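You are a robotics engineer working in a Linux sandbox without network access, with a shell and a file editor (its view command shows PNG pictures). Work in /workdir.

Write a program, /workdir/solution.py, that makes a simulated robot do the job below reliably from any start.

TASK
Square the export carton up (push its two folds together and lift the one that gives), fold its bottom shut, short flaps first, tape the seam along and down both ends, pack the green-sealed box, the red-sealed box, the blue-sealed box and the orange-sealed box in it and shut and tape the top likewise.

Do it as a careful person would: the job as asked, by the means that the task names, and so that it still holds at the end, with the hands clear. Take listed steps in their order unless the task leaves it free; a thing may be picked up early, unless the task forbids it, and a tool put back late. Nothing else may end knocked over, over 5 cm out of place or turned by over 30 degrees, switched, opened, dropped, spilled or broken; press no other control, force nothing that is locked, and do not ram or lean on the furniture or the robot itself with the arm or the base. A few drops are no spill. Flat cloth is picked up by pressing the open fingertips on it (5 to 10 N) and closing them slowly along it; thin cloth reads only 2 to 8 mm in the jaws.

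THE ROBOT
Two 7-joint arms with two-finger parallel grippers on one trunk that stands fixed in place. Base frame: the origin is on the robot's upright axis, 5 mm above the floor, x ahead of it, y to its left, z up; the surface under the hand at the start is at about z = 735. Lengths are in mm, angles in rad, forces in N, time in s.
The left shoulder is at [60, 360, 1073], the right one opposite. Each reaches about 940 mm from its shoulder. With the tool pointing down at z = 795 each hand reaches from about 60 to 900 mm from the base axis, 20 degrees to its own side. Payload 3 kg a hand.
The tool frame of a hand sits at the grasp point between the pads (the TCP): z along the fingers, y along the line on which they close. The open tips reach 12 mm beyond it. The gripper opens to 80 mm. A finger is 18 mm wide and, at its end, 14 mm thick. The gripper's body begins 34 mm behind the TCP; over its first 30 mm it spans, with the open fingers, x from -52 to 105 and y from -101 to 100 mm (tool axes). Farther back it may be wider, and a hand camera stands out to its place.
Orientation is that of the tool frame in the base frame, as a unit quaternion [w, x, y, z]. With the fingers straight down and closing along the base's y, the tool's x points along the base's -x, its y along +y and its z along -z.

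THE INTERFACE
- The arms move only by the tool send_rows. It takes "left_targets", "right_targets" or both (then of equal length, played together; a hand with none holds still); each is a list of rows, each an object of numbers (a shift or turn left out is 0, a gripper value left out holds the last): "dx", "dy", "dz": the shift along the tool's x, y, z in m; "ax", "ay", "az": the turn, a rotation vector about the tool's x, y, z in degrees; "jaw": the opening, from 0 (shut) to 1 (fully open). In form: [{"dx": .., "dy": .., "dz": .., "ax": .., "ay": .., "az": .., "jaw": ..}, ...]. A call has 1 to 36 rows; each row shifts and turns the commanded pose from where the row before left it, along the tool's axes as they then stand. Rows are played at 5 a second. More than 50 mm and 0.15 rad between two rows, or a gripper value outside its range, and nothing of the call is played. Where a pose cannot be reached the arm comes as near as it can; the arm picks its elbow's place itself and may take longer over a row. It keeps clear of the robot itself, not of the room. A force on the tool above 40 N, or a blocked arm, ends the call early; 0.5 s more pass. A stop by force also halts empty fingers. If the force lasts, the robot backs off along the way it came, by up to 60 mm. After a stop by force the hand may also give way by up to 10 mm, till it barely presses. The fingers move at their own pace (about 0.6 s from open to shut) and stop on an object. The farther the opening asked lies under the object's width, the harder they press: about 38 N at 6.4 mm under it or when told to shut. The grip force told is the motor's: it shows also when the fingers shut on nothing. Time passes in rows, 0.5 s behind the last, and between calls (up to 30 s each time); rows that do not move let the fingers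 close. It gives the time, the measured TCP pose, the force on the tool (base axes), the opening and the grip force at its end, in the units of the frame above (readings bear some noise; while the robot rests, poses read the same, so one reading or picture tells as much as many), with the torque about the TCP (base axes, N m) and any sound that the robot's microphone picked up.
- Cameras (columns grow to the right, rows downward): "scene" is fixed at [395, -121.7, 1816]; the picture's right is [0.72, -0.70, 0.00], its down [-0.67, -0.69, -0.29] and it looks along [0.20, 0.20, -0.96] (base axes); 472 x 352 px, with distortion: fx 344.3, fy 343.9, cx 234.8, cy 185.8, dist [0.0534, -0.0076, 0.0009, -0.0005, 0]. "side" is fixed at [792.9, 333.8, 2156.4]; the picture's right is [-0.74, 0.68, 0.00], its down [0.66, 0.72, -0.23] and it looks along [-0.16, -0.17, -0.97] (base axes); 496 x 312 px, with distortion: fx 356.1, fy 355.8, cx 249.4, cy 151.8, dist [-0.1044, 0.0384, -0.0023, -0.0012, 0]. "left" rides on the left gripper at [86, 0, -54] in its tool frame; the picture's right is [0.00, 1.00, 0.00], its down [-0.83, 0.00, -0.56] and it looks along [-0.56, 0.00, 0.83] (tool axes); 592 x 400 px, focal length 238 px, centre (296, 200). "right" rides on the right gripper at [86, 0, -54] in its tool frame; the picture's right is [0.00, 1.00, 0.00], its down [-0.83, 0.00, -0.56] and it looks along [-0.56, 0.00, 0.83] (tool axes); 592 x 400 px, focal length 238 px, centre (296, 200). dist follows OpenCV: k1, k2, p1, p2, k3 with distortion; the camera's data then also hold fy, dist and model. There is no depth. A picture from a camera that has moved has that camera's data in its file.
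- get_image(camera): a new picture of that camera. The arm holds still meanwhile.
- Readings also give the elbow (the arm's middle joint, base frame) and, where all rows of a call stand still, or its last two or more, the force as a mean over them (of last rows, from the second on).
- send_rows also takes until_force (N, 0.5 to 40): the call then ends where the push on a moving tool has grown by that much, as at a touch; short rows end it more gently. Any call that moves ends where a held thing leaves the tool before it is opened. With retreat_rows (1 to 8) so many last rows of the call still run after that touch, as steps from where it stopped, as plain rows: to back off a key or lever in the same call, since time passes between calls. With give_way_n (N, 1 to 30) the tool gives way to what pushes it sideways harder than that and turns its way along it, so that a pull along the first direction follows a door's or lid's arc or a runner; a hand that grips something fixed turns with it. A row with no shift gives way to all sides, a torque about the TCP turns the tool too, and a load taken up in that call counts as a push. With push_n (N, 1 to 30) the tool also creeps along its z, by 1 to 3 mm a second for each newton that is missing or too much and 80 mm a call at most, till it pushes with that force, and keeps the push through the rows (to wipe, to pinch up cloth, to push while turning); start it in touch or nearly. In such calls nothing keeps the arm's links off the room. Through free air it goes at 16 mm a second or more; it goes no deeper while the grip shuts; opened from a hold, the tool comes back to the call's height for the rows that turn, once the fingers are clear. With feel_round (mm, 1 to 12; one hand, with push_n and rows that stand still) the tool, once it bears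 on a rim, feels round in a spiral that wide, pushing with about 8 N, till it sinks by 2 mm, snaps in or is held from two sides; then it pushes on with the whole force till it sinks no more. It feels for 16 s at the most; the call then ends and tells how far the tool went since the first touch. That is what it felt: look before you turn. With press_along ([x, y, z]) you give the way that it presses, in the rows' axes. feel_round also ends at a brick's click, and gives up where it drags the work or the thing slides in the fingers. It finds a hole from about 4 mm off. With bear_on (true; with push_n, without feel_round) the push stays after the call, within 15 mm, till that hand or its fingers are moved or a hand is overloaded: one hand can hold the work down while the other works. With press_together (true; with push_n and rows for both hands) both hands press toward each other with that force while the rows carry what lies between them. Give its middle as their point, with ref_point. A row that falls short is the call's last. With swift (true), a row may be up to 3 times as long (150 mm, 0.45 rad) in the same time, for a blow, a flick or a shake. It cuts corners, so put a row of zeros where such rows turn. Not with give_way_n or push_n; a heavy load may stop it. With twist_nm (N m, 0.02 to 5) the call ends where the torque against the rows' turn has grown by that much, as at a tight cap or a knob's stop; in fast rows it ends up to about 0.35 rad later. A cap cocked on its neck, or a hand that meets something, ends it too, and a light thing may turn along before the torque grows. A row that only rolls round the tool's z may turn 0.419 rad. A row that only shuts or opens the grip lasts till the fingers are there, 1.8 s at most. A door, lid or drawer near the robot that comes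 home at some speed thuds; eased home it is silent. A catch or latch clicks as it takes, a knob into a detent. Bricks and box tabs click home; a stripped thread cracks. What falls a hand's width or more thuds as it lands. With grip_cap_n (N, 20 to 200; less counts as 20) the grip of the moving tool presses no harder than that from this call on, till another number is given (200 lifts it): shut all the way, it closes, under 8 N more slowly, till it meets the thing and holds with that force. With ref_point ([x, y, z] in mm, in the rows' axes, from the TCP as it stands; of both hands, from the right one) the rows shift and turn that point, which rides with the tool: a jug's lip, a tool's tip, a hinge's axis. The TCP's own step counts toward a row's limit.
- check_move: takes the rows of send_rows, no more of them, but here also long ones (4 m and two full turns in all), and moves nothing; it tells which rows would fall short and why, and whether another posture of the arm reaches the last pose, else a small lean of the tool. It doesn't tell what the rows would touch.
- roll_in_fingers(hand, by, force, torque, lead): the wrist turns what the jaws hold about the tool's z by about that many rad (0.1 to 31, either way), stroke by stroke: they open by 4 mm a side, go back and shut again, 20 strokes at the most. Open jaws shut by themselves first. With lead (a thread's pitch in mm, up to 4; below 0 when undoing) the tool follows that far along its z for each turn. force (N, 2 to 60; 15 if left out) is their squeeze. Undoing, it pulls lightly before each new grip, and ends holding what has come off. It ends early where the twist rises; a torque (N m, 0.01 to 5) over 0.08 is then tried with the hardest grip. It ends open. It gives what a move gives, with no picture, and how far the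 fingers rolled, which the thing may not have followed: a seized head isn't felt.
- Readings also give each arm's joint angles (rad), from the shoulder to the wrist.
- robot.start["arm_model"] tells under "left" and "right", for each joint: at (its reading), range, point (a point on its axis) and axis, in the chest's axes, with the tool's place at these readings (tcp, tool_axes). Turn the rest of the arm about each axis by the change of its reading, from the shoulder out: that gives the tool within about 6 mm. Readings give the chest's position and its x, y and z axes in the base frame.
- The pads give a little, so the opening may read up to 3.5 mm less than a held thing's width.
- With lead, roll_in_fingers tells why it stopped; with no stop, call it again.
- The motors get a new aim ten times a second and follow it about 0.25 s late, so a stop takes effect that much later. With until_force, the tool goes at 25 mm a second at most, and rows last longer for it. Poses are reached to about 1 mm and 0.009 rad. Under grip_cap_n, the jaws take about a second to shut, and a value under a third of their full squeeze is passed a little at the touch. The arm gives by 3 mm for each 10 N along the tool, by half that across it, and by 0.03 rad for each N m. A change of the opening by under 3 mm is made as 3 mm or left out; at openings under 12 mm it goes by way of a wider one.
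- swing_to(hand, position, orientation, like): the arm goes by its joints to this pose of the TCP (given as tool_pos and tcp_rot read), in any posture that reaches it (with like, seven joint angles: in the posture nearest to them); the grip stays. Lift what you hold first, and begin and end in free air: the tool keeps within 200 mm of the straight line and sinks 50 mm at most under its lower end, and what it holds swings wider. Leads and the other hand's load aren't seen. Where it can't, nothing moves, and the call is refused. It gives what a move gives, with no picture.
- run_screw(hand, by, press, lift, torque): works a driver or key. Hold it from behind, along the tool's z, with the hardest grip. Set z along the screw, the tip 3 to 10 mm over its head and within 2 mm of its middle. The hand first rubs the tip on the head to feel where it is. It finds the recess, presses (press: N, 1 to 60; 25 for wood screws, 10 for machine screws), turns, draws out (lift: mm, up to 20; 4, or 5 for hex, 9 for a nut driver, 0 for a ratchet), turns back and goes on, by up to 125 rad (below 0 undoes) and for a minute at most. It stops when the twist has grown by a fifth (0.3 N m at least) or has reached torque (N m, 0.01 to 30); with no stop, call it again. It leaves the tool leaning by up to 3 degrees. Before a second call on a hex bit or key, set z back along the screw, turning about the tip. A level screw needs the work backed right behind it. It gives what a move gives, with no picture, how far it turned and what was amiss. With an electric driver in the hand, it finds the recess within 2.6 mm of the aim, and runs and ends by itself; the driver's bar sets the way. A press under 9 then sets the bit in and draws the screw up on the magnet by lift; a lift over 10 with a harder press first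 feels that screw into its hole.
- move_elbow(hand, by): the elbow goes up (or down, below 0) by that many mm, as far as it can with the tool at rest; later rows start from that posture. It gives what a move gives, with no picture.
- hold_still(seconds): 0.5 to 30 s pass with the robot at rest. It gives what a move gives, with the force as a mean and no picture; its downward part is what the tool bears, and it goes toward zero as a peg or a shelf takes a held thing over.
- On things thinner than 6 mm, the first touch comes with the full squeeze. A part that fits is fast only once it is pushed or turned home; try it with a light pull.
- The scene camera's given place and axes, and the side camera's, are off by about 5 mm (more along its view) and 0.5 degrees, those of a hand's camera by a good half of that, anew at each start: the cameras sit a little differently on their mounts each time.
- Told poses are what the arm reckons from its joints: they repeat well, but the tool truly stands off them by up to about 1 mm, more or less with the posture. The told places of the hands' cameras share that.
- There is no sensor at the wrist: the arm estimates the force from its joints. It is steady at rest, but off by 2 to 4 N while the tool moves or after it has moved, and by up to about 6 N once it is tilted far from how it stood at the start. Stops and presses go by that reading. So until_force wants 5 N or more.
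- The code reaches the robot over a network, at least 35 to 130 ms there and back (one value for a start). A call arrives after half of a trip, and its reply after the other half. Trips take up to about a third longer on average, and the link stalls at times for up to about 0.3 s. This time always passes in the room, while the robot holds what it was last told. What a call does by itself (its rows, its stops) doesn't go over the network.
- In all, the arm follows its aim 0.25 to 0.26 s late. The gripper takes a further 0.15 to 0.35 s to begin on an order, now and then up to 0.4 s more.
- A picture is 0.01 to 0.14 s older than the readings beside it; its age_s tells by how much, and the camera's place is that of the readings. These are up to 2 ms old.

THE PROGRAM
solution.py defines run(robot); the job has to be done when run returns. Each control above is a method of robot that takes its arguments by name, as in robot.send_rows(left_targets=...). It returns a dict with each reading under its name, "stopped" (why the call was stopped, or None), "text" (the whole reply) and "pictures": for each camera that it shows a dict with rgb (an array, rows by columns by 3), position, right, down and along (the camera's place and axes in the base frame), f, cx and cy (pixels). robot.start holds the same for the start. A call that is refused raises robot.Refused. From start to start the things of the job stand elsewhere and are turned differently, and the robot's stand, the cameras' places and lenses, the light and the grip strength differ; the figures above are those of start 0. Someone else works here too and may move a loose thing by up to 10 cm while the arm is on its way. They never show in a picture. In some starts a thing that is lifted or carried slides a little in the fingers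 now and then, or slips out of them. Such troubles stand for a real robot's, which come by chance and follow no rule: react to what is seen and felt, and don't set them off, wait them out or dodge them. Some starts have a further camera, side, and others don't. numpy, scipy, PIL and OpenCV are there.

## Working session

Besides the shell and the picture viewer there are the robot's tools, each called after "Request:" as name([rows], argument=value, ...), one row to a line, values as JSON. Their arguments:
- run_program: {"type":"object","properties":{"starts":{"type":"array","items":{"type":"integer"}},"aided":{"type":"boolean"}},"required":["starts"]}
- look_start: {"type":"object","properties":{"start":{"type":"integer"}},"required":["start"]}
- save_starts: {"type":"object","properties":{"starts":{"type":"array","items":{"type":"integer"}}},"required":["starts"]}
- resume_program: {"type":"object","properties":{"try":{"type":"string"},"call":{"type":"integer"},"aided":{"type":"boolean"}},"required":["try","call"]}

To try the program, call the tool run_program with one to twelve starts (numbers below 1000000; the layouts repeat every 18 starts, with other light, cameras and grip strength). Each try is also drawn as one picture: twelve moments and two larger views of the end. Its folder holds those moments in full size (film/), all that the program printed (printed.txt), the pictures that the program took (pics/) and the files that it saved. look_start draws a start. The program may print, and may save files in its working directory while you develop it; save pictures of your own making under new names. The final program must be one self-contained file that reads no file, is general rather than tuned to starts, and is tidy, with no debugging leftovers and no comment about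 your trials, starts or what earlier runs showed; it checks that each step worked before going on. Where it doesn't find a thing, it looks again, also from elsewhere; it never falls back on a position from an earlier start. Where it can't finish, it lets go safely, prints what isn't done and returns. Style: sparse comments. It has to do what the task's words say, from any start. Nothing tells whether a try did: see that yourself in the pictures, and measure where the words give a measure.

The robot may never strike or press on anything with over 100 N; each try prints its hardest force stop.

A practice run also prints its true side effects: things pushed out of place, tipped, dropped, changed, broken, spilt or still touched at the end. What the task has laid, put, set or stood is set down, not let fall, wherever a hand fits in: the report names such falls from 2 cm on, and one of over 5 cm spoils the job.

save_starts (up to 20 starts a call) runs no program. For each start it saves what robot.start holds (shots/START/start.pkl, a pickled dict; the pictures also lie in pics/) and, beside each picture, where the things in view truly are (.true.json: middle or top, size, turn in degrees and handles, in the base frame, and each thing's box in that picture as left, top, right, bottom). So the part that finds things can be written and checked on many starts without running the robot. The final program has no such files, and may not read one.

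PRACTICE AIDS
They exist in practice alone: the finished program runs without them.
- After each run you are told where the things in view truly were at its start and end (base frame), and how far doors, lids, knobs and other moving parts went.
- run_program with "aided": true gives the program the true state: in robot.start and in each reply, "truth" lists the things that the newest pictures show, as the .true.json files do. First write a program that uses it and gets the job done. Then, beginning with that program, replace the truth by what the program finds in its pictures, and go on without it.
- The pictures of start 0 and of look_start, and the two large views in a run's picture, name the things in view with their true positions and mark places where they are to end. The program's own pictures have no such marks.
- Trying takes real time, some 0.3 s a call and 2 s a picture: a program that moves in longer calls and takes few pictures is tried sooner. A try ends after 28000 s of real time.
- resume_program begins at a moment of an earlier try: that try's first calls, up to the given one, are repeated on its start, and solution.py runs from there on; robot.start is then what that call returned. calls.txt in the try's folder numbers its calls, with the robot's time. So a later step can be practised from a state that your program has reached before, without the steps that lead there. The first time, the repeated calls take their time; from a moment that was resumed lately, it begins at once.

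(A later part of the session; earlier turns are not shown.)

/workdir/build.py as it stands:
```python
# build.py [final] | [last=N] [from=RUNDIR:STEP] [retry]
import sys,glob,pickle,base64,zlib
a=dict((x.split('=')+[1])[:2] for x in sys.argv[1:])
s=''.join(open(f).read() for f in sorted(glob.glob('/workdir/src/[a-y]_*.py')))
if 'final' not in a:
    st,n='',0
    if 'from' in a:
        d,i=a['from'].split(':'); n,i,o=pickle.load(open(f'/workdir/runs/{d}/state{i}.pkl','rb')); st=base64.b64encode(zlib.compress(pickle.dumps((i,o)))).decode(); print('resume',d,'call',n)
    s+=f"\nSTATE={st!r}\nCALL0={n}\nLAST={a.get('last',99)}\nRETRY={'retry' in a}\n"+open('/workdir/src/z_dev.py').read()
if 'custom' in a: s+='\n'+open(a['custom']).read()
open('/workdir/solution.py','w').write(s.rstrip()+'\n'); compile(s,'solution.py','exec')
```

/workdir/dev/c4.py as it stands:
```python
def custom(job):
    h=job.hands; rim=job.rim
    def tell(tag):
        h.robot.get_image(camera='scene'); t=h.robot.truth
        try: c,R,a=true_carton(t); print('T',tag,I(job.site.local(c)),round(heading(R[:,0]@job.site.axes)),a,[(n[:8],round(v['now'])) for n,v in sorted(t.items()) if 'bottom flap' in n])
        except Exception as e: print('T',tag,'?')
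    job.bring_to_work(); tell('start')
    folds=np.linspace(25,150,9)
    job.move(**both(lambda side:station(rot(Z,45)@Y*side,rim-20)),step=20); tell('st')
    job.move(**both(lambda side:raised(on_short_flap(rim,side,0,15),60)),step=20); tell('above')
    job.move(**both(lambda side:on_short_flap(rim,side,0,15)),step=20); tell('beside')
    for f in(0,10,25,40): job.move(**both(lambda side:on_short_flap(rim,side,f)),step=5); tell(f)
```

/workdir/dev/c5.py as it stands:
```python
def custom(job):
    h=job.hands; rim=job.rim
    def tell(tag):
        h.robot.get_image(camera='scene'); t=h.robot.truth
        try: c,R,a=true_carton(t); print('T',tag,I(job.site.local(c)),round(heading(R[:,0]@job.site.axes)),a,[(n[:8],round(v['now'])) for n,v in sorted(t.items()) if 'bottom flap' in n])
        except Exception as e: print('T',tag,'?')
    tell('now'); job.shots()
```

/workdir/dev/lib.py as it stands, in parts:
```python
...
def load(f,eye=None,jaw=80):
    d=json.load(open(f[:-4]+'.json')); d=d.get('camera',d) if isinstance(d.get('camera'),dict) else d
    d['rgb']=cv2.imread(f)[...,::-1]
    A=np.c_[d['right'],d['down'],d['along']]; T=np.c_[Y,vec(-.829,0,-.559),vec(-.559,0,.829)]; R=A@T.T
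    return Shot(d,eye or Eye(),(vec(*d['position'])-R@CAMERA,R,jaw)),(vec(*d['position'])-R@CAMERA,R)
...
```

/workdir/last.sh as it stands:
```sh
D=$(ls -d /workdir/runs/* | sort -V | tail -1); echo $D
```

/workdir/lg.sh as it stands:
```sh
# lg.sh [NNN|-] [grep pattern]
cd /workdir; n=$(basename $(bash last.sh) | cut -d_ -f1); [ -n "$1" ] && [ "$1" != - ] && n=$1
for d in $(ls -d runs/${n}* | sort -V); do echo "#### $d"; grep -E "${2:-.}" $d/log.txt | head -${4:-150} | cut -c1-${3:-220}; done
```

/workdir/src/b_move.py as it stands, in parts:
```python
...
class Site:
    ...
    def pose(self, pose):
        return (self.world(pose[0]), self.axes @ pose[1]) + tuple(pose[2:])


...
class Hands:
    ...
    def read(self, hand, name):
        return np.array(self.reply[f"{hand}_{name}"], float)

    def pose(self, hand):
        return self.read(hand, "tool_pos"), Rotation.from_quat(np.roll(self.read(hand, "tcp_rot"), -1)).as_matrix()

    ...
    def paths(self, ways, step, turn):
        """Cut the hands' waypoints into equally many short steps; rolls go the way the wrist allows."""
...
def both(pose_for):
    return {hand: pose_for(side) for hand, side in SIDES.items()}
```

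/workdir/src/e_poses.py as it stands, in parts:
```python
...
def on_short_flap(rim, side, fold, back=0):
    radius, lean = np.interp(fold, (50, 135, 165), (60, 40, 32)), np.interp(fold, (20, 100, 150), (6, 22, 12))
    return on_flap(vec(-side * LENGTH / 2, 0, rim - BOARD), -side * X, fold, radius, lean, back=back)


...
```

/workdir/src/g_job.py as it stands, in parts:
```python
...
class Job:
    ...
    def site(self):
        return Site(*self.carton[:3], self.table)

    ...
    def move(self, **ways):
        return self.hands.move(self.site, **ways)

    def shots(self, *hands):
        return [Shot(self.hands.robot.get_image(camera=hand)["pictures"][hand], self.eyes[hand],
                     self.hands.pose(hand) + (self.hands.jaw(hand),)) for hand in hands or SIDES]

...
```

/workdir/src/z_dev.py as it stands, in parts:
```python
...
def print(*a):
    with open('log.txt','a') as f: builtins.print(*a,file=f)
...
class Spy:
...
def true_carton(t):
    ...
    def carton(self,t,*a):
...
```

Request:
resume_program(try="117_start65", call=132, aided=true)

```text
start 65: the program ran to its end; ended at 282 s after 3 calls; force stops 0; side effects: none; picture: runs/119_start65/film.png
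truly, at the start (base frame, mm): green-sealed box middle [574.0, -50.0, 806.0], turned -149.0 degrees; export carton inside top [523.0, 294.0, 817.0], turned -87.0 degrees; red-sealed box middle [602.0, -100.0, 806.0], turned -149.0 degrees; blue-sealed box middle [634.0, -149.0, 806.0], turned -149.0 degrees; orange-sealed box middle [662.0, -200.0, 806.0], turned -149.0 degrees; ribbed foam stand middle [619.0, -124.0, 756.0], turned -149.0 degrees; export carton left wall middle [591.0, 327.0, 747.0], turned to 2.0 degrees (shut 90.0, open 0.0); export carton left bottom flap middle [481.0, 322.0, 747.0], turned to 0.0 degrees (shut 90.0, open 0.0); export carton front bottom flap middle [479.0, 291.0, 741.0], turned to 0.0 degrees (shut 90.0, open 0.0); export carton left top flap middle [701.0, 332.0, 747.0], turned to 0.0 degrees (shut 90.0, open 0.0); export carton front top flap middle [706.0, 302.0, 741.0], turned to 0.0 degrees (shut 90.0, open 0.0); export carton back wall middle [600.0, 147.0, 750.0], turned to 178.0 degrees (shut 90.0, open 0.0); export carton back bottom flap middle [486.0, 142.0, 750.0], turned to 0.0 degrees (shut 90.0, open 0.0); export carton right wall middle [601.0, 117.0, 743.0], turned to 2.0 degrees (shut 90.0, open 0.0); export carton right bottom flap middle [491.0, 112.0, 743.0], turned to -0.0 degrees (shut 90.0, open 0.0); export carton back top flap middle [714.0, 153.0, 750.0], turned to 0.0 degrees (shut 90.0, open 0.0)
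truly, at the end (base frame, mm): export carton middle [472.0, 100.0, 890.0], turned -16.0 degrees; green-sealed box middle [574.0, -50.0, 806.0], turned -149.0 degrees; export carton inside top [492.0, 174.0, 960.0], turned -16.0 degrees; red-sealed box middle [602.0, -100.0, 806.0], turned -149.0 degrees; blue-sealed box middle [634.0, -149.0, 806.0], turned -149.0 degrees; orange-sealed box middle [662.0, -200.0, 806.0], turned -149.0 degrees; export carton left bottom flap middle [393.0, 202.0, 1000.0], turned to 0.0 degrees (shut 90.0, open 0.0); export carton right bottom flap middle [599.0, 144.0, 1000.0], turned to 0.2 degrees (shut 90.0, open 0.0); export carton left wall middle [393.0, 202.0, 890.0], turned to 86.9 degrees (shut 90.0, open 0.0); export carton right wall middle [599.0, 144.0, 890.0], turned to 86.9 degrees (shut 90.0, open 0.0); export carton back bottom flap middle [528.0, 275.0, 990.0], turned to -51.2 degrees (shut 90.0, open 0.0); export carton front bottom flap middle [464.0, 72.0, 990.0], turned to -51.0 degrees (shut 90.0, open 0.0); export carton back wall middle [520.0, 246.0, 890.0], turned to 93.1 degrees (shut 90.0, open 0.0); export carton left top flap middle [394.0, 202.0, 780.0], turned to 1.4 degrees (shut 90.0, open 0.0); export carton right top flap middle [599.0, 144.0, 780.0], turned to -0.0 degrees (shut 90.0, open 0.0); export carton back top flap middle [520.0, 246.0, 777.0], turned to 0.6 degrees (shut 90.0, open 0.0)
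truly, parts that move: export carton left wall turns from 90 (shut) to 0 (open) degrees: 2 at the start, 2 to 86.9 on the way, 86.9 at the end; export carton left bottom flap turns from 90 (shut) to 0 (open) degrees: 0 at the start, 0 to 0 on the way, 0 at the end; export carton front bottom flap turns from 90 (shut) to 0 (open) degrees: 0 at the start, -51 to 0 on the way, -51 at the end; export carton left top flap turns from 90 (shut) to 0 (open) degrees: 0 at the start, 0 to 1.4 on the way, 1.4 at the end; export carton front top flap turns from 90 (shut) to 0 (open) degrees: 0 at the start, -0.1 to 0 on the way, -0.1 at the end; export carton back wall turns from 90 (shut) to 0 (open) degrees: 178 at the start, 93.1 to 178 on the way, 93.1 at the end; export carton back bottom flap turns from 90 (shut) to 0 (open) degrees: 0 at the start, -51.2 to 0 on the way, -51.2 at the end; export carton right wall turns from 90 (shut) to 0 (open) degrees: 2 at the start, 2 to 86.9 on the way, 86.9 at the end
```

```bash
cd /workdir; bash lg.sh - . 170 | grep -v stations
```

```text
#### runs/119_start65
T now [0 -1 152] 0 86.9 [('back bot', -51), ('front bo', -51), ('left bot', 0), ('right bo', 0)]
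```

```bash
cd /workdir; ls runs/118_start65/film | tr '\n' ' '; python3 - <<'E'
s=open('/workdir/dev/c4.py').read()
open('/workdir/dev/c5.py','w').write(s[:s.index('    job.bring_to_work')]+"""    job.carton[:3]=496.0,174.5,-15.6
    h.aim=both(lambda side:job.site.pose(on_short_flap(rim,side,0,15))[:2])
    job.move(**both(lambda side: [on_short_flap(rim, side, fold) for fold in np.linspace(25,150,9)[:4]]), step=5); tell('now')
""")
E
python3 build.py from=117_start65:7 custom=dev/c5.py
```

```text
00_0s.png 01_23s.png 02_49s.png 03_71s.png 04_102s.png 05_125s.png 06_166s.png 07_205s.png 08_259s.png 09_279s.png 10_285s.png 11_288s.png resume 117_start65 call 126
```

Request:
resume_program(try="117_start65", call=132, aided=true)

```text
start 65: the program ran to its end; ended at 286 s after 2 calls; force stops 0; side effects: ship left bottom is still touched; ship right bottom is still touched; picture: runs/120_start65/film.png
truly, at the start (base frame, mm): green-sealed box middle [574.0, -50.0, 806.0], turned -149.0 degrees; export carton inside top [523.0, 294.0, 817.0], turned -87.0 degrees; red-sealed box middle [602.0, -100.0, 806.0], turned -149.0 degrees; blue-sealed box middle [634.0, -149.0, 806.0], turned -149.0 degrees; orange-sealed box middle [662.0, -200.0, 806.0], turned -149.0 degrees; ribbed foam stand middle [619.0, -124.0, 756.0], turned -149.0 degrees; export carton left wall middle [591.0, 327.0, 747.0], turned to 2.0 degrees (shut 90.0, open 0.0); export carton left bottom flap middle [481.0, 322.0, 747.0], turned to 0.0 degrees (shut 90.0, open 0.0); export carton front bottom flap middle [479.0, 291.0, 741.0], turned to 0.0 degrees (shut 90.0, open 0.0); export carton left top flap middle [701.0, 332.0, 747.0], turned to 0.0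 degrees (shut 90.0, open 0.0); export carton front top flap middle [706.0, 302.0, 741.0], turned to 0.0 degrees (shut 90.0, open 0.0); export carton back wall middle [600.0, 147.0, 750.0], turned to 178.0 degrees (shut 90.0, open 0.0); export carton back bottom flap middle [486.0, 142.0, 750.0], turned to 0.0 degrees (shut 90.0, open 0.0); export carton right wall middle [601.0, 117.0, 743.0], turned to 2.0 degrees (shut 90.0, open 0.0); export carton right bottom flap middle [491.0, 112.0, 743.0], turned to -0.0 degrees (shut 90.0, open 0.0); export carton back top flap middle [714.0, 153.0, 750.0], turned to 0.0 degrees (shut 90.0, open 0.0)
truly, at the end (base frame, mm): export carton middle [474.0, 99.0, 890.0], turned -14.0 degrees; green-sealed box middle [574.0, -50.0, 806.0], turned -149.0 degrees; export carton inside top [493.0, 174.0, 960.0], turned -14.0 degrees; red-sealed box middle [602.0, -100.0, 806.0], turned -149.0 degrees; blue-sealed box middle [634.0, -149.0, 806.0], turned -149.0 degrees; orange-sealed box middle [662.0, -200.0, 806.0], turned -149.0 degrees; export carton right bottom flap middle [564.0, 157.0, 975.0], turned to 69.6 degrees (shut 90.0, open 0.0); export carton left bottom flap middle [426.0, 190.0, 975.0], turned to 70.7 degrees (shut 90.0, open 0.0); export carton left wall middle [391.0, 199.0, 890.0], turned to 88.3 degrees (shut 90.0, open 0.0); export carton right wall middle [598.0, 147.0, 890.0], turned to 88.3 degrees (shut 90.0, open 0.0); export carton back bottom flap middle [523.0, 276.0, 990.0], turned to -51.2 degrees (shut 90.0, open 0.0); export carton front bottom flap middle [467.0, 70.0, 990.0], turned to -50.9 degrees (shut 90.0, open 0.0); export carton back wall middle [516.0, 247.0, 890.0], turned to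 91.7 degrees (shut 90.0, open 0.0); export carton left top flap middle [392.0, 199.0, 780.0], turned to 1.4 degrees (shut 90.0, open 0.0); export carton right top flap middle [598.0, 147.0, 780.0], turned to -0.0 degrees (shut 90.0, open 0.0); export carton back top flap middle [516.0, 247.0, 777.0], turned to 0.7 degrees (shut 90.0, open 0.0)
truly, parts that move: export carton left wall turns from 90 (shut) to 0 (open) degrees: 2 at the start, 2 to 88.3 on the way, 88.3 at the end; export carton left bottom flap turns from 90 (shut) to 0 (open) degrees: 0 at the start, 0 to 70.7 on the way, 70.7 at the end; export carton front bottom flap turns from 90 (shut) to 0 (open) degrees: 0 at the start, -51 to 0 on the way, -50.9 at the end; export carton left top flap turns from 90 (shut) to 0 (open) degrees: 0 at the start, 0 to 1.4 on the way, 1.4 at the end; export carton front top flap turns from 90 (shut) to 0 (open) degrees: 0 at the start, 0 to 0 on the way, 0 at the end; export carton back wall turns from 90 (shut) to 0 (open) degrees: 178 at the start, 91.7 to 178 on the way, 91.7 at the end; export carton back bottom flap turns from 90 (shut) to 0 (open) degrees: 0 at the start, -51.2 to 0 on the way, -51.2 at the end; export carton right wall turns from 90 (shut) to 0 (open) degrees: 2 at the start, 2 to 88.3 on the way, 88.3 at the end
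```

```bash
cd /workdir; bash lg.sh - . 170 | grep -v stations; ls runs/120*/film
```

```text
#### runs/120_start65
  127  l F[2 0 4] w59.0 r F[-1 1 6] w59.0 
T now [-1 -2 152] 1 88.3 [('back bot', -51), ('front bo', -51), ('left bot', 71), ('right bo', 70)]
00_277s.png
01_277s.png
02_277s.png
03_286s.png
04_286s.png
05_286s.png
06_286s.png
07_286s.png
08_286s.png
09_286s.png
10_286s.png
11_286s.png
```

```bash
cd /workdir; python3 - <<'E'
s=open('/workdir/dev/c4.py').read()
open('/workdir/dev/c5.py','w').write(s[:s.index('    job.bring_to_work')]+"""    tell('now'); job.shots()
""")
E
python3 build.py from=117_start65:7 custom=dev/c5.py; sed -n 128,140p runs/117_start65/calls.txt | tr '\n' '|'
```

```text
resume 117_start65 call 126
128 276.2 s send_rows|129 277.0 s send_rows|130 277.0 s get_image|131 277.1 s get_image|132 281.3 s send_rows|133 289.1 s send_rows|134 289.8 s send_rows|135 318.4 s hold_still|136 324.0 s send_rows|137 326.0 s swing_to|138 327.8 s swing_to|139 328.6 s send_rows|140 328.7 s get_image|
```

Request:
resume_program(try="117_start65", call=133, aided=true)

```text
start 65: the program ran to its end; ended at 289 s after 3 calls; force stops 0; side effects: ship left bottom is still touched; ship back bottom is still touched; ship front bottom is still touched; picture: runs/121_start65/film.png
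truly, at the start (base frame, mm): green-sealed box middle [574.0, -50.0, 806.0], turned -149.0 degrees; export carton inside top [523.0, 294.0, 817.0], turned -87.0 degrees; red-sealed box middle [602.0, -100.0, 806.0], turned -149.0 degrees; blue-sealed box middle [634.0, -149.0, 806.0], turned -149.0 degrees; orange-sealed box middle [662.0, -200.0, 806.0], turned -149.0 degrees; ribbed foam stand middle [619.0, -124.0, 756.0], turned -149.0 degrees; export carton left wall middle [591.0, 327.0, 747.0], turned to 2.0 degrees (shut 90.0, open 0.0); export carton left bottom flap middle [481.0, 322.0, 747.0], turned to 0.0 degrees (shut 90.0, open 0.0); export carton front bottom flap middle [479.0, 291.0, 741.0], turned to 0.0 degrees (shut 90.0, open 0.0); export carton left top flap middle [701.0, 332.0, 747.0], turned to 0.0 degrees (shut 90.0, open 0.0); export carton front top flap middle [706.0, 302.0, 741.0], turned to 0.0 degrees (shut 90.0, open 0.0); export carton back wall middle [600.0, 147.0, 750.0], turned to 178.0 degrees (shut 90.0, open 0.0); export carton back bottom flap middle [486.0, 142.0, 750.0], turned to 0.0 degrees (shut 90.0, open 0.0); export carton right wall middle [601.0, 117.0, 743.0], turned to 2.0 degrees (shut 90.0, open 0.0); export carton right bottom flap middle [491.0, 112.0, 743.0], turned to -0.0 degrees (shut 90.0, open 0.0); export carton back top flap middle [714.0, 153.0, 750.0], turned to 0.0 degrees (shut 90.0, open 0.0)
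truly, at the end (base frame, mm): export carton middle [477.0, 108.0, 890.0], turned 49.0 degrees; green-sealed box middle [574.0, -50.0, 806.0], turned -149.0 degrees; export carton inside top [419.0, 158.0, 960.0], turned 49.0 degrees; red-sealed box middle [602.0, -100.0, 806.0], turned -149.0 degrees; blue-sealed box middle [634.0, -149.0, 806.0], turned -149.0 degrees; orange-sealed box middle [662.0, -200.0, 806.0], turned -149.0 degrees; export carton front bottom flap middle [501.0, 88.0, 944.0], turned to -125.6 degrees (shut 90.0, open 0.0); export carton left bottom flap middle [428.0, 102.0, 1000.0], turned to 0.7 degrees (shut 90.0, open 0.0); export carton back bottom flap middle [496.0, 273.0, 942.0], turned to -130.4 degrees (shut 90.0, open 0.0); export carton left wall middle [427.0, 102.0, 890.0], turned to 24.0 degrees (shut 90.0, open 0.0); export carton right bottom flap middle [568.0, 260.0, 1000.0], turned to 1.4 degrees (shut 90.0, open 0.0); export carton right wall middle [568.0, 260.0, 890.0], turned to 24.0 degrees (shut 90.0, open 0.0); export carton back wall middle [518.0, 254.0, 891.0], turned to 156.0 degrees (shut 90.0, open 0.0); export carton left top flap middle [425.0, 103.0, 781.0], turned to -2.1 degrees (shut 90.0, open 0.0); export carton front top flap middle [475.0, 110.0, 777.0], turned to 3.9 degrees (shut 90.0, open 0.0); export carton right top flap middle [568.0, 260.0, 780.0], turned to -0.0 degrees (shut 90.0, open 0.0)
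truly, parts that move: export carton left wall turns from 90 (shut) to 0 (open) degrees: 2 at the start, 2 to 86.9 on the way, 24 at the end; export carton left bottom flap turns from 90 (shut) to 0 (open) degrees: 0 at the start, 0 to 0.7 on the way, 0.7 at the end; export carton front bottom flap turns from 90 (shut) to 0 (open) degrees: 0 at the start, -125.6 to 0 on the way, -125.6 at the end; export carton left top flap turns from 90 (shut) to 0 (open) degrees: 0 at the start, -2.1 to 1.4 on the way, -2.1 at the end; export carton front top flap turns from 90 (shut) to 0 (open) degrees: 0 at the start, 0 to 3.9 on the way, 3.9 at the end; export carton back wall turns from 90 (shut) to 0 (open) degrees: 178 at the start, 93.1 to 178 on the way, 156 at the end; export carton back bottom flap turns from 90 (shut) to 0 (open) degrees: 0 at the start, -130.4 to 0 on the way, -130.4 at the end; export carton right wall turns from 90 (shut) to 0 (open) degrees: 2 at the start, 2 to 86.9 on the way, 24 at the end
```

```bash
cd /workdir; bash lg.sh - . 170 | grep -v stations; ls runs/121*/film runs/121*/pics | tr '\n' ' '
```

```text
#### runs/121_start65
T now [0 7 152] 65 24.0 [('back bot', -130), ('front bo', -126), ('left bot', 1), ('right bo', 1)]
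runs/121_start65/film: 00_277s.png 01_277s.png 02_277s.png 03_289s.png 04_289s.png 05_289s.png 06_289s.png 07_289s.png 08_289s.png 09_289s.png 10_289s.png 11_289s.png  runs/121_start65/pics: 167_scene.json 167_scene.png 168_left.json 168_left.png 169_right.json 169_right.png 
```

```bash
cd /workdir; python3 - <<'E'
import pickle
st=pickle.load(open('/workdir/runs/117_start65/see29.pkl','rb'))[3]
s=open('/workdir/dev/c4.py').read()
open('/workdir/dev/c5.py','w').write(s[:s.index('    job.bring_to_work')]+f"""    job.carton[:3]={st[:3].tolist()}
    h.aim=both(lambda side:job.site.pose(on_short_flap(rim,side,0,15))[:2])
    P=h.paths(both(lambda side: [job.site.pose(on_short_flap(rim, side, fold)) for fold in np.linspace(25,150,9)]),5,7)
    for a,b in((0,7),(7,8),(8,9),(9,11)):
        h.move(**{{k:v[a:b] for k,v in P.items()}},step=5.1); tell(b); c,R,_=true_carton(h.robot.truth); print(job.site.axes.T@R*57)
""")
E
python3 build.py from=117_start65:7 custom=dev/c5.py; for f in runs/1*/log.txt runs/09*/log.txt; do sed -n '/^== 7 /,/^== 8 /p' $f | grep see_carton | sed -E 's/.*m0... \[ *([0-9.-]+) +([0-9.-]+) +([0-9.-]+).*th([0-9]+).*/\1 \2 \3 \4/' | head -2 | tr '\n' ' ' | awk 'NF==8{printf "%.0f,%.0f,%.0f th%d>%d | ",$5-$1,$6-$2,$7-$3,$4,$8}'; done
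```

```text
resume 117_start65 call 126
-0,-0,1 th87>88 | -0,-2,2 th87>88 | -2,-2,2 th87>88 | -3,-1,1 th88>88 | 3,0,2 th87>88 | 1,1,2 th86>88 | -0,-1,2 th87>88 | 1,-0,2 th87>88 | 2,2,2 th87>88 | -0,-0,2 th86>88 | -1,0,2 th87>88 | 0,-2,2 th86>88 | 0,-0,1 th87>88 | 1,2,2 th88>88 | -2,-2,2 th86>88 | -2,-2,2 th87>88 | -1,-2,2 th87>88 | -2,-2,2 th87>88 | 2,2,2 th86>88 | 0,0,1 th86>89 | -1,-0,1 th86>88 | -2,-2,2 th87>88 | -12,12,25 th87>53 | 6,6,3 th86>87 | -2,-1,2 th87>88 | 1,2,2 th87>88 | -2,-1,2 th87>88 | 0,1,1 th87>88 | -1,-1,2 th88>88 | 2,1,2 th87>88 | 0,2,2 th86>89 | -2,-2,2 th88>88 | -1,-1,2 th86>88 | -3,-4,2 th87>88 | -1,-4,3 th86>87 | -1,-2,2 th87>88 | 
```

Request:
resume_program(try="117_start65", call=132, aided=true)

```text
start 65: the program ran to its end; ended at 286 s after 8 calls; force stops 0; side effects: ship left bottom is still touched; ship right bottom is still touched; picture: runs/122_start65/film.png
truly, at the start (base frame, mm): green-sealed box middle [574.0, -50.0, 806.0], turned -149.0 degrees; export carton inside top [523.0, 294.0, 817.0], turned -87.0 degrees; red-sealed box middle [602.0, -100.0, 806.0], turned -149.0 degrees; blue-sealed box middle [634.0, -149.0, 806.0], turned -149.0 degrees; orange-sealed box middle [662.0, -200.0, 806.0], turned -149.0 degrees; ribbed foam stand middle [619.0, -124.0, 756.0], turned -149.0 degrees; export carton left wall middle [591.0, 327.0, 747.0], turned to 2.0 degrees (shut 90.0, open 0.0); export carton left bottom flap middle [481.0, 322.0, 747.0], turned to 0.0 degrees (shut 90.0, open 0.0); export carton front bottom flap middle [479.0, 291.0, 741.0], turned to 0.0 degrees (shut 90.0, open 0.0); export carton left top flap middle [701.0, 332.0, 747.0], turned to 0.0 degrees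 (shut 90.0, open 0.0); export carton front top flap middle [706.0, 302.0, 741.0], turned to 0.0 degrees (shut 90.0, open 0.0); export carton back wall middle [600.0, 147.0, 750.0], turned to 178.0 degrees (shut 90.0, open 0.0); export carton back bottom flap middle [486.0, 142.0, 750.0], turned to 0.0 degrees (shut 90.0, open 0.0); export carton right wall middle [601.0, 117.0, 743.0], turned to 2.0 degrees (shut 90.0, open 0.0); export carton right bottom flap middle [491.0, 112.0, 743.0], turned to -0.0 degrees (shut 90.0, open 0.0); export carton back top flap middle [714.0, 153.0, 750.0], turned to 0.0 degrees (shut 90.0, open 0.0)
truly, at the end (base frame, mm): export carton middle [474.0, 99.0, 890.0], turned -14.0 degrees; green-sealed box middle [574.0, -50.0, 806.0], turned -149.0 degrees; export carton inside top [493.0, 174.0, 960.0], turned -14.0 degrees; red-sealed box middle [602.0, -100.0, 806.0], turned -149.0 degrees; blue-sealed box middle [634.0, -149.0, 806.0], turned -149.0 degrees; orange-sealed box middle [662.0, -200.0, 806.0], turned -149.0 degrees; export carton left bottom flap middle [412.0, 194.0, 994.0], turned to 33.4 degrees (shut 90.0, open 0.0); export carton right bottom flap middle [580.0, 152.0, 995.0], turned to 30.4 degrees (shut 90.0, open 0.0); export carton left wall middle [391.0, 200.0, 890.0], turned to 88.3 degrees (shut 90.0, open 0.0); export carton right wall middle [598.0, 147.0, 890.0], turned to 88.3 degrees (shut 90.0, open 0.0); export carton back bottom flap middle [523.0, 276.0, 990.0], turned to -51.2 degrees (shut 90.0, open 0.0); export carton front bottom flap middle [467.0, 71.0, 990.0], turned to -50.9 degrees (shut 90.0, open 0.0); export carton back wall middle [516.0, 247.0, 890.0], turned to 91.7 degrees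 (shut 90.0, open 0.0); export carton left top flap middle [392.0, 200.0, 780.0], turned to 1.4 degrees (shut 90.0, open 0.0); export carton right top flap middle [598.0, 147.0, 780.0], turned to -0.0 degrees (shut 90.0, open 0.0); export carton back top flap middle [516.0, 247.0, 777.0], turned to 0.6 degrees (shut 90.0, open 0.0)
truly, parts that move: export carton left wall turns from 90 (shut) to 0 (open) degrees: 2 at the start, 2 to 88.3 on the way, 88.3 at the end; export carton left bottom flap turns from 90 (shut) to 0 (open) degrees: 0 at the start, 0 to 33.4 on the way, 33.4 at the end; export carton front bottom flap turns from 90 (shut) to 0 (open) degrees: 0 at the start, -51 to 0 on the way, -50.9 at the end; export carton left top flap turns from 90 (shut) to 0 (open) degrees: 0 at the start, 0 to 1.4 on the way, 1.4 at the end; export carton front top flap turns from 90 (shut) to 0 (open) degrees: 0 at the start, 0 to 0 on the way, 0 at the end; export carton back wall turns from 90 (shut) to 0 (open) degrees: 178 at the start, 91.7 to 178 on the way, 91.7 at the end; export carton back bottom flap turns from 90 (shut) to 0 (open) degrees: 0 at the start, -51.2 to 0 on the way, -51.2 at the end; export carton right wall turns from 90 (shut) to 0 (open) degrees: 2 at the start, 2 to 88.3 on the way, 88.3 at the end
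```

```bash
cd /workdir; bash lg.sh - . 170 | grep -v stations
```

```text
#### runs/122_start65
  127  l F[-3 1 0] w59.0 r F[5 0 0] w59.0 
T 7 [-1 -2 152] 1 88.3 [('back bot', -51), ('front bo', -51), ('left bot', 16), ('right bo', 14)]
[[ 57.   -0.   -1.3]
 [  1.3   0.   57. ]
 [ -0.  -57.    0. ]]
  129  l F[-3 0 1] w59.0 r F[4 -1 0] w59.0 
T 8 [-1 -2 152] 1 88.3 [('back bot', -51), ('front bo', -51), ('left bot', 21), ('right bo', 18)]
[[ 57.   -0.   -1.3]
 [  1.3   0.   57. ]
 [ -0.  -57.    0. ]]
  131  l F[-3 0 2] w59.0 r F[6 -1 1] w59.0 
T 9 [-1 -2 152] 1 88.3 [('back bot', -51), ('front bo', -51), ('left bot', 25), ('right bo', 23)]
[[ 57.   -0.   -1.3]
 [  1.3   0.   57. ]
 [ -0.  -57.    0. ]]
  133  l F[-2 0 2] w59.0 r F[4 -2 3] w59.0 
T 11 [-1 -2 152] 1 88.3 [('back bot', -51), ('front bo', -51), ('left bot', 33), ('right bo', 30)]
[[ 57.   -0.   -1.3]
 [  1.3   0.   57. ]
 [ -0.  -57.    0. ]]
```

```bash
cd /workdir; sed -i 's/for a,b in((0,7),(7,8),(8,9),(9,11)):/for a,b in((0,36),):/' dev/c5.py; python3 build.py from=117_start65:7 custom=dev/c5.py
```

```text
resume 117_start65 call 126
```

Request:
resume_program(try="117_start65", call=132, aided=true)

```text
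start 65: the program ran to its end; ended at 289 s after 2 calls; force stops 0; side effects: ship left bottom is still touched; ship back bottom is still touched; ship front bottom is still touched; picture: runs/123_start65/film.png
truly, at the start (base frame, mm): green-sealed box middle [574.0, -50.0, 806.0], turned -149.0 degrees; export carton inside top [523.0, 294.0, 817.0], turned -87.0 degrees; red-sealed box middle [602.0, -100.0, 806.0], turned -149.0 degrees; blue-sealed box middle [634.0, -149.0, 806.0], turned -149.0 degrees; orange-sealed box middle [662.0, -200.0, 806.0], turned -149.0 degrees; ribbed foam stand middle [619.0, -124.0, 756.0], turned -149.0 degrees; export carton left wall middle [591.0, 327.0, 747.0], turned to 2.0 degrees (shut 90.0, open 0.0); export carton left bottom flap middle [481.0, 322.0, 747.0], turned to 0.0 degrees (shut 90.0, open 0.0); export carton front bottom flap middle [479.0, 291.0, 741.0], turned to 0.0 degrees (shut 90.0, open 0.0); export carton left top flap middle [701.0, 332.0, 747.0], turned to 0.0 degrees (shut 90.0, open 0.0); export carton front top flap middle [706.0, 302.0, 741.0], turned to 0.0 degrees (shut 90.0, open 0.0); export carton back wall middle [600.0, 147.0, 750.0], turned to 178.0 degrees (shut 90.0, open 0.0); export carton back bottom flap middle [486.0, 142.0, 750.0], turned to 0.0 degrees (shut 90.0, open 0.0); export carton right wall middle [601.0, 117.0, 743.0], turned to 2.0 degrees (shut 90.0, open 0.0); export carton right bottom flap middle [491.0, 112.0, 743.0], turned to -0.0 degrees (shut 90.0, open 0.0); export carton back top flap middle [714.0, 153.0, 750.0], turned to 0.0 degrees (shut 90.0, open 0.0)
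truly, at the end (base frame, mm): export carton middle [477.0, 108.0, 890.0], turned 49.0 degrees; green-sealed box middle [574.0, -50.0, 806.0], turned -149.0 degrees; export carton inside top [419.0, 158.0, 960.0], turned 49.0 degrees; red-sealed box middle [602.0, -100.0, 806.0], turned -149.0 degrees; blue-sealed box middle [634.0, -149.0, 806.0], turned -149.0 degrees; orange-sealed box middle [662.0, -200.0, 806.0], turned -149.0 degrees; export carton front bottom flap middle [501.0, 88.0, 944.0], turned to -125.6 degrees (shut 90.0, open 0.0); export carton left bottom flap middle [428.0, 102.0, 1000.0], turned to 0.7 degrees (shut 90.0, open 0.0); export carton back bottom flap middle [496.0, 273.0, 942.0], turned to -130.4 degrees (shut 90.0, open 0.0); export carton left wall middle [427.0, 102.0, 890.0], turned to 24.0 degrees (shut 90.0, open 0.0); export carton right bottom flap middle [568.0, 260.0, 1000.0], turned to 1.4 degrees (shut 90.0, open 0.0); export carton right wall middle [568.0, 260.0, 890.0], turned to 24.0 degrees (shut 90.0, open 0.0); export carton back wall middle [518.0, 254.0, 891.0], turned to 156.0 degrees (shut 90.0, open 0.0); export carton left top flap middle [425.0, 103.0, 781.0], turned to -2.1 degrees (shut 90.0, open 0.0); export carton front top flap middle [475.0, 110.0, 777.0], turned to 3.8 degrees (shut 90.0, open 0.0); export carton right top flap middle [568.0, 260.0, 780.0], turned to -0.0 degrees (shut 90.0, open 0.0)
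truly, parts that move: export carton left wall turns from 90 (shut) to 0 (open) degrees: 2 at the start, 2 to 86.9 on the way, 24 at the end; export carton left bottom flap turns from 90 (shut) to 0 (open) degrees: 0 at the start, 0 to 0.7 on the way, 0.7 at the end; export carton front bottom flap turns from 90 (shut) to 0 (open) degrees: 0 at the start, -125.6 to 0 on the way, -125.6 at the end; export carton left top flap turns from 90 (shut) to 0 (open) degrees: 0 at the start, -2.1 to 1.4 on the way, -2.1 at the end; export carton front top flap turns from 90 (shut) to 0 (open) degrees: 0 at the start, 0 to 3.8 on the way, 3.8 at the end; export carton back wall turns from 90 (shut) to 0 (open) degrees: 178 at the start, 93.1 to 178 on the way, 156 at the end; export carton back bottom flap turns from 90 (shut) to 0 (open) degrees: 0 at the start, -130.4 to 0 on the way, -130.4 at the end; export carton right wall turns from 90 (shut) to 0 (open) degrees: 2 at the start, 2 to 86.9 on the way, 24 at the end
```

```bash
cd /workdir; bash lg.sh - . 170 | grep -v stations
```

```text
#### runs/123_start65
  127  l F[2 2 5] w59.4 r F[1 0 4] w59.4 
T 36 [0 7 152] 65 24.0 [('back bot', -130), ('front bo', -126), ('left bot', 1), ('right bo', 1)]
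[[ 24.4  -0.1 -51.5]
 [ 51.5   0.1  24.4]
 [  0.  -57.    0.1]]
```

```bash
cd /workdir; sed -i 's/for a,b in((0,36),):/for a,b in((0,11),(11,13),(13,16)):/' dev/c5.py; python3 build.py from=117_start65:7 custom=dev/c5.py
```

```text
resume 117_start65 call 126
```

Request:
resume_program(try="117_start65", call=132, aided=true)

```text
start 65: the program ran to its end; ended at 286 s after 6 calls; force stops 0; side effects: ship left bottom is still touched; ship right bottom is still touched; picture: runs/124_start65/film.png
truly, at the start (base frame, mm): green-sealed box middle [574.0, -50.0, 806.0], turned -149.0 degrees; export carton inside top [523.0, 294.0, 817.0], turned -87.0 degrees; red-sealed box middle [602.0, -100.0, 806.0], turned -149.0 degrees; blue-sealed box middle [634.0, -149.0, 806.0], turned -149.0 degrees; orange-sealed box middle [662.0, -200.0, 806.0], turned -149.0 degrees; ribbed foam stand middle [619.0, -124.0, 756.0], turned -149.0 degrees; export carton left wall middle [591.0, 327.0, 747.0], turned to 2.0 degrees (shut 90.0, open 0.0); export carton left bottom flap middle [481.0, 322.0, 747.0], turned to 0.0 degrees (shut 90.0, open 0.0); export carton front bottom flap middle [479.0, 291.0, 741.0], turned to 0.0 degrees (shut 90.0, open 0.0); export carton left top flap middle [701.0, 332.0, 747.0], turned to 0.0 degrees (shut 90.0, open 0.0); export carton front top flap middle [706.0, 302.0, 741.0], turned to 0.0 degrees (shut 90.0, open 0.0); export carton back wall middle [600.0, 147.0, 750.0], turned to 178.0 degrees (shut 90.0, open 0.0); export carton back bottom flap middle [486.0, 142.0, 750.0], turned to 0.0 degrees (shut 90.0, open 0.0); export carton right wall middle [601.0, 117.0, 743.0], turned to 2.0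 degrees (shut 90.0, open 0.0); export carton right bottom flap middle [491.0, 112.0, 743.0], turned to -0.0 degrees (shut 90.0, open 0.0); export carton back top flap middle [714.0, 153.0, 750.0], turned to 0.0 degrees (shut 90.0, open 0.0)
truly, at the end (base frame, mm): export carton middle [474.0, 99.0, 890.0], turned -14.0 degrees; green-sealed box middle [574.0, -50.0, 806.0], turned -149.0 degrees; export carton inside top [493.0, 174.0, 960.0], turned -14.0 degrees; red-sealed box middle [602.0, -100.0, 806.0], turned -149.0 degrees; blue-sealed box middle [634.0, -149.0, 806.0], turned -149.0 degrees; orange-sealed box middle [662.0, -200.0, 806.0], turned -149.0 degrees; export carton right bottom flap middle [570.0, 155.0, 987.0], turned to 50.0 degrees (shut 90.0, open 0.0); export carton left bottom flap middle [420.0, 191.0, 986.0], turned to 51.9 degrees (shut 90.0, open 0.0); export carton left wall middle [391.0, 200.0, 890.0], turned to 88.4 degrees (shut 90.0, open 0.0); export carton right wall middle [598.0, 147.0, 890.0], turned to 88.4 degrees (shut 90.0, open 0.0); export carton back bottom flap middle [523.0, 276.0, 990.0], turned to -51.2 degrees (shut 90.0, open 0.0); export carton front bottom flap middle [467.0, 70.0, 990.0], turned to -50.9 degrees (shut 90.0, open 0.0); export carton back wall middle [516.0, 247.0, 890.0], turned to 91.6 degrees (shut 90.0, open 0.0); export carton left top flap middle [392.0, 199.0, 780.0], turned to 1.4 degrees (shut 90.0, open 0.0); export carton right top flap middle [598.0, 147.0, 780.0], turned to -0.0 degrees (shut 90.0, open 0.0); export carton back top flap middle [516.0, 247.0, 777.0], turned to 0.7 degrees (shut 90.0, open 0.0)
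truly, parts that move: export carton left wall turns from 90 (shut) to 0 (open) degrees: 2 at the start, 2 to 88.4 on the way, 88.4 at the end; export carton left bottom flap turns from 90 (shut) to 0 (open) degrees: 0 at the start, 0 to 51.9 on the way, 51.9 at the end; export carton front bottom flap turns from 90 (shut) to 0 (open) degrees: 0 at the start, -51 to 0 on the way, -50.9 at the end; export carton left top flap turns from 90 (shut) to 0 (open) degrees: 0 at the start, 0 to 1.4 on the way, 1.4 at the end; export carton front top flap turns from 90 (shut) to 0 (open) degrees: 0 at the start, 0 to 0 on the way, 0 at the end; export carton back wall turns from 90 (shut) to 0 (open) degrees: 178 at the start, 91.6 to 178 on the way, 91.6 at the end; export carton back bottom flap turns from 90 (shut) to 0 (open) degrees: 0 at the start, -51.2 to 0 on the way, -51.2 at the end; export carton right wall turns from 90 (shut) to 0 (open) degrees: 2 at the start, 2 to 88.4 on the way, 88.4 at the end
```

```bash
cd /workdir; bash lg.sh - . 170 | grep -v stations; sed -i 's/for a,b in((0,11),(11,13),(13,16)):/for a,b in((0,29),):/' dev/c5.py; python3 build.py from=117_start65:7 custom=dev/c5.py
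```

```text
#### runs/124_start65
  127  l F[-3 0 3] w59.0 r F[5 0 2] w59.0 
T 11 [-1 -1 152] 1 88.3 [('back bot', -51), ('front bo', -51), ('left bot', 33), ('right bo', 31)]
[[ 57.   -0.   -1.4]
 [  1.4   0.   57. ]
 [ -0.  -57.    0. ]]
  129  l F[-2 -1 2] w59.0 r F[5 0 2] w59.0 
T 13 [-1 -2 152] 1 88.3 [('back bot', -51), ('front bo', -51), ('left bot', 41), ('right bo', 38)]
[[ 57.   -0.   -1.3]
 [  1.3   0.   57. ]
 [ -0.  -57.    0. ]]
  131  l F[-1 -3 4] w59.4 r F[2 1 5] w59.0 
T 16 [-1 -1 152] 1 88.4 [('back bot', -51), ('front bo', -51), ('left bot', 52), ('right bo', 50)]
[[ 57.   -0.   -1.4]
 [  1.4   0.   57. ]
 [ -0.  -57.    0. ]]
resume 117_start65 call 126
```

```bash
cd /workdir; sed -i 's/for a,b in((0,29),):/for a,b in((0,36),):/; s/step=5.1)/step=5.1,until_force=2.5)/' dev/c5.py; python3 build.py from=117_start65:7 custom=dev/c5.py
```

```text
resume 117_start65 call 126
```

Request:
resume_program(try="117_start65", call=132, aided=true)

```text
start 65: the program ran to its end; ended at 283 s after 2 calls; force stops 0; side effects: none; picture: runs/125_start65/film.png
truly, at the start (base frame, mm): green-sealed box middle [574.0, -50.0, 806.0], turned -149.0 degrees; export carton inside top [523.0, 294.0, 817.0], turned -87.0 degrees; red-sealed box middle [602.0, -100.0, 806.0], turned -149.0 degrees; blue-sealed box middle [634.0, -149.0, 806.0], turned -149.0 degrees; orange-sealed box middle [662.0, -200.0, 806.0], turned -149.0 degrees; ribbed foam stand middle [619.0, -124.0, 756.0], turned -149.0 degrees; export carton left wall middle [591.0, 327.0, 747.0], turned to 2.0 degrees (shut 90.0, open 0.0); export carton left bottom flap middle [481.0, 322.0, 747.0], turned to 0.0 degrees (shut 90.0, open 0.0); export carton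 front bottom flap middle [479.0, 291.0, 741.0], turned to 0.0 degrees (shut 90.0, open 0.0); export carton left top flap middle [701.0, 332.0, 747.0], turned to 0.0 degrees (shut 90.0, open 0.0); export carton front top flap middle [706.0, 302.0, 741.0], turned to 0.0 degrees (shut 90.0, open 0.0); export carton back wall middle [600.0, 147.0, 750.0], turned to 178.0 degrees (shut 90.0, open 0.0); export carton back bottom flap middle [486.0, 142.0, 750.0], turned to 0.0 degrees (shut 90.0, open 0.0); export carton right wall middle [601.0, 117.0, 743.0], turned to 2.0 degrees (shut 90.0, open 0.0); export carton right bottom flap middle [491.0, 112.0, 743.0], turned to -0.0 degrees (shut 90.0, open 0.0); export carton back top flap middle [714.0, 153.0, 750.0], turned to 0.0 degrees (shut 90.0, open 0.0)
truly, at the end (base frame, mm): export carton middle [472.0, 101.0, 890.0], turned -15.0 degrees; green-sealed box middle [574.0, -50.0, 806.0], turned -149.0 degrees; export carton inside top [493.0, 175.0, 960.0], turned -15.0 degrees; red-sealed box middle [602.0, -100.0, 806.0], turned -149.0 degrees; blue-sealed box middle [634.0, -149.0, 806.0], turned -149.0 degrees; orange-sealed box middle [662.0, -200.0, 806.0], turned -149.0 degrees; export carton right bottom flap middle [598.0, 146.0, 1000.0], turned to 1.2 degrees (shut 90.0, open 0.0); export carton left bottom flap middle [394.0, 202.0, 1000.0], turned to 1.3 degrees (shut 90.0, open 0.0); export carton left wall middle [393.0, 202.0, 890.0], turned to 87.4 degrees (shut 90.0, open 0.0); export carton right wall middle [599.0, 146.0, 890.0], turned to 87.4 degrees (shut 90.0, open 0.0); export carton back bottom flap middle [527.0, 276.0, 990.0], turned to -51.2 degrees (shut 90.0, open 0.0); export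 carton front bottom flap middle [465.0, 72.0, 990.0], turned to -50.9 degrees (shut 90.0, open 0.0); export carton back wall middle [519.0, 247.0, 890.0], turned to 92.6 degrees (shut 90.0, open 0.0); export carton left top flap middle [394.0, 202.0, 780.0], turned to 1.4 degrees (shut 90.0, open 0.0); export carton right top flap middle [599.0, 145.0, 780.0], turned to -0.0 degrees (shut 90.0, open 0.0); export carton back top flap middle [519.0, 247.0, 777.0], turned to 0.6 degrees (shut 90.0, open 0.0)
truly, parts that move: export carton left wall turns from 90 (shut) to 0 (open) degrees: 2 at the start, 2 to 87.4 on the way, 87.4 at the end; export carton left bottom flap turns from 90 (shut) to 0 (open) degrees: 0 at the start, 0 to 1.3 on the way, 1.3 at the end; export carton front bottom flap turns from 90 (shut) to 0 (open) degrees: 0 at the start, -51 to 0 on the way, -50.9 at the end; export carton left top flap turns from 90 (shut) to 0 (open) degrees: 0 at the start, 0 to 1.4 on the way, 1.4 at the end; export carton front top flap turns from 90 (shut) to 0 (open) degrees: 0 at the start, 0 to 0 on the way, 0 at the end; export carton back wall turns from 90 (shut) to 0 (open) degrees: 178 at the start, 92.6 to 178 on the way, 92.6 at the end; export carton back bottom flap turns from 90 (shut) to 0 (open) degrees: 0 at the start, -51.2 to 0 on the way, -51.2 at the end; export carton right wall turns from 90 (shut) to 0 (open) degrees: 2 at the start, 2 to 87.4 on the way, 87.4 at the end
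```

```bash
cd /workdir; bash lg.sh - . 170 | grep -v stations
```

```text
#### runs/125_start65
  127  l F[0 -1 -1] w59.0 r F[1 1 0] w59.0  stopped in row 5 (right hand): touch
T 36 [0 -1 152] 0 87.4 [('back bot', -51), ('front bo', -51), ('left bot', 1), ('right bo', 1)]
[[ 57.   -0.   -0.3]
 [  0.3  -0.   57. ]
 [ -0.  -57.   -0. ]]
```

```bash
cd /workdir; sed -i 's/until_force=2.5/until_force=5.5/' dev/c5.py; python3 build.py from=117_start65:7 custom=dev/c5.py
```

```text
resume 117_start65 call 126
```

Request:
resume_program(try="117_start65", call=132, aided=true)

```text
start 65: the program ran to its end; ended at 287 s after 2 calls; force stops 0; side effects: ship left bottom is still touched; ship back bottom is still touched; ship right bottom is still touched; ship front bottom is still touched; picture: runs/126_start65/film.png
truly, at the start (base frame, mm): green-sealed box middle [574.0, -50.0, 806.0], turned -149.0 degrees; export carton inside top [523.0, 294.0, 817.0], turned -87.0 degrees; red-sealed box middle [602.0, -100.0, 806.0], turned -149.0 degrees; blue-sealed box middle [634.0, -149.0, 806.0], turned -149.0 degrees; orange-sealed box middle [662.0, -200.0, 806.0], turned -149.0 degrees; ribbed foam stand middle [619.0, -124.0, 756.0], turned -149.0 degrees; export carton left wall middle [591.0, 327.0, 747.0], turned to 2.0 degrees (shut 90.0, open 0.0); export carton left bottom flap middle [481.0, 322.0, 747.0], turned to 0.0 degrees (shut 90.0, open 0.0); export carton front bottom flap middle [479.0, 291.0, 741.0], turned to 0.0 degrees (shut 90.0, open 0.0); export carton left top flap middle [701.0, 332.0, 747.0], turned to 0.0 degrees (shut 90.0, open 0.0); export carton front top flap middle [706.0, 302.0, 741.0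], turned to 0.0 degrees (shut 90.0, open 0.0); export carton back wall middle [600.0, 147.0, 750.0], turned to 178.0 degrees (shut 90.0, open 0.0); export carton back bottom flap middle [486.0, 142.0, 750.0], turned to 0.0 degrees (shut 90.0, open 0.0); export carton right wall middle [601.0, 117.0, 743.0], turned to 2.0 degrees (shut 90.0, open 0.0); export carton right bottom flap middle [491.0, 112.0, 743.0], turned to -0.0 degrees (shut 90.0, open 0.0); export carton back top flap middle [714.0, 153.0, 750.0], turned to 0.0 degrees (shut 90.0, open 0.0)
truly, at the end (base frame, mm): export carton middle [477.0, 111.0, 890.0], turned 46.0 degrees; green-sealed box middle [574.0, -50.0, 806.0], turned -149.0 degrees; export carton inside top [422.0, 165.0, 960.0], turned 46.0 degrees; red-sealed box middle [602.0, -100.0, 806.0], turned -149.0 degrees; blue-sealed box middle [634.0, -149.0, 806.0], turned -149.0 degrees; orange-sealed box middle [662.0, -200.0, 806.0], turned -149.0 degrees; export carton left bottom flap middle [426.0, 108.0, 1000.0], turned to 2.8 degrees (shut 90.0, open 0.0); export carton front bottom flap middle [504.0, 86.0, 974.0], turned to -78.6 degrees (shut 90.0, open 0.0); export carton right bottom flap middle [572.0, 260.0, 1000.0], turned to 2.3 degrees (shut 90.0, open 0.0); export carton back bottom flap middle [494.0, 283.0, 974.0], turned to -77.4 degrees (shut 90.0, open 0.0); export carton left wall middle [424.0, 109.0, 890.0], turned to 25.9 degrees (shut 90.0, open 0.0); export carton right wall middle [573.0, 259.0, 890.0], turned to 25.9 degrees (shut 90.0, open 0.0); export carton back wall middle [520.0, 257.0, 890.0], turned to 154.1 degrees (shut 90.0, open 0.0); export carton left top flap middle [425.0, 109.0, 780.0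], turned to 1.4 degrees (shut 90.0, open 0.0); export carton front top flap middle [478.0, 111.0, 777.0], turned to -0.7 degrees (shut 90.0, open 0.0); export carton right top flap middle [573.0, 259.0, 780.0], turned to -0.0 degrees (shut 90.0, open 0.0)
truly, parts that move: export carton left wall turns from 90 (shut) to 0 (open) degrees: 2 at the start, 2 to 86.9 on the way, 25.9 at the end; export carton left bottom flap turns from 90 (shut) to 0 (open) degrees: 0 at the start, 0 to 2.8 on the way, 2.8 at the end; export carton front bottom flap turns from 90 (shut) to 0 (open) degrees: 0 at the start, -78.7 to 0 on the way, -78.6 at the end; export carton left top flap turns from 90 (shut) to 0 (open) degrees: 0 at the start, 0 to 1.4 on the way, 1.4 at the end; export carton front top flap turns from 90 (shut) to 0 (open) degrees: 0 at the start, -0.7 to 0 on the way, -0.7 at the end; export carton back wall turns from 90 (shut) to 0 (open) degrees: 178 at the start, 93.1 to 178 on the way, 154.1 at the end; export carton back bottom flap turns from 90 (shut) to 0 (open) degrees: 0 at the start, -77.4 to 0 on the way, -77.4 at the end; export carton right wall turns from 90 (shut) to 0 (open) degrees: 2 at the start, 2 to 86.9 on the way, 25.9 at the end
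```

```bash
cd /workdir; bash lg.sh - . 170 | grep -v stations
```

```text
#### runs/126_start65
  127  l F[-2 -2 2] w59.0 r F[2 1 2] w59.0  stopped in row 24 (right hand): touch
T 36 [0 10 152] 62 25.900000000000006 [('back bot', -77), ('front bo', -79), ('left bot', 3), ('right bo', 2)]
[[ 27.    0.1 -50.2]
 [ 50.2  -0.1  27. ]
 [ -0.  -57.   -0.1]]
```

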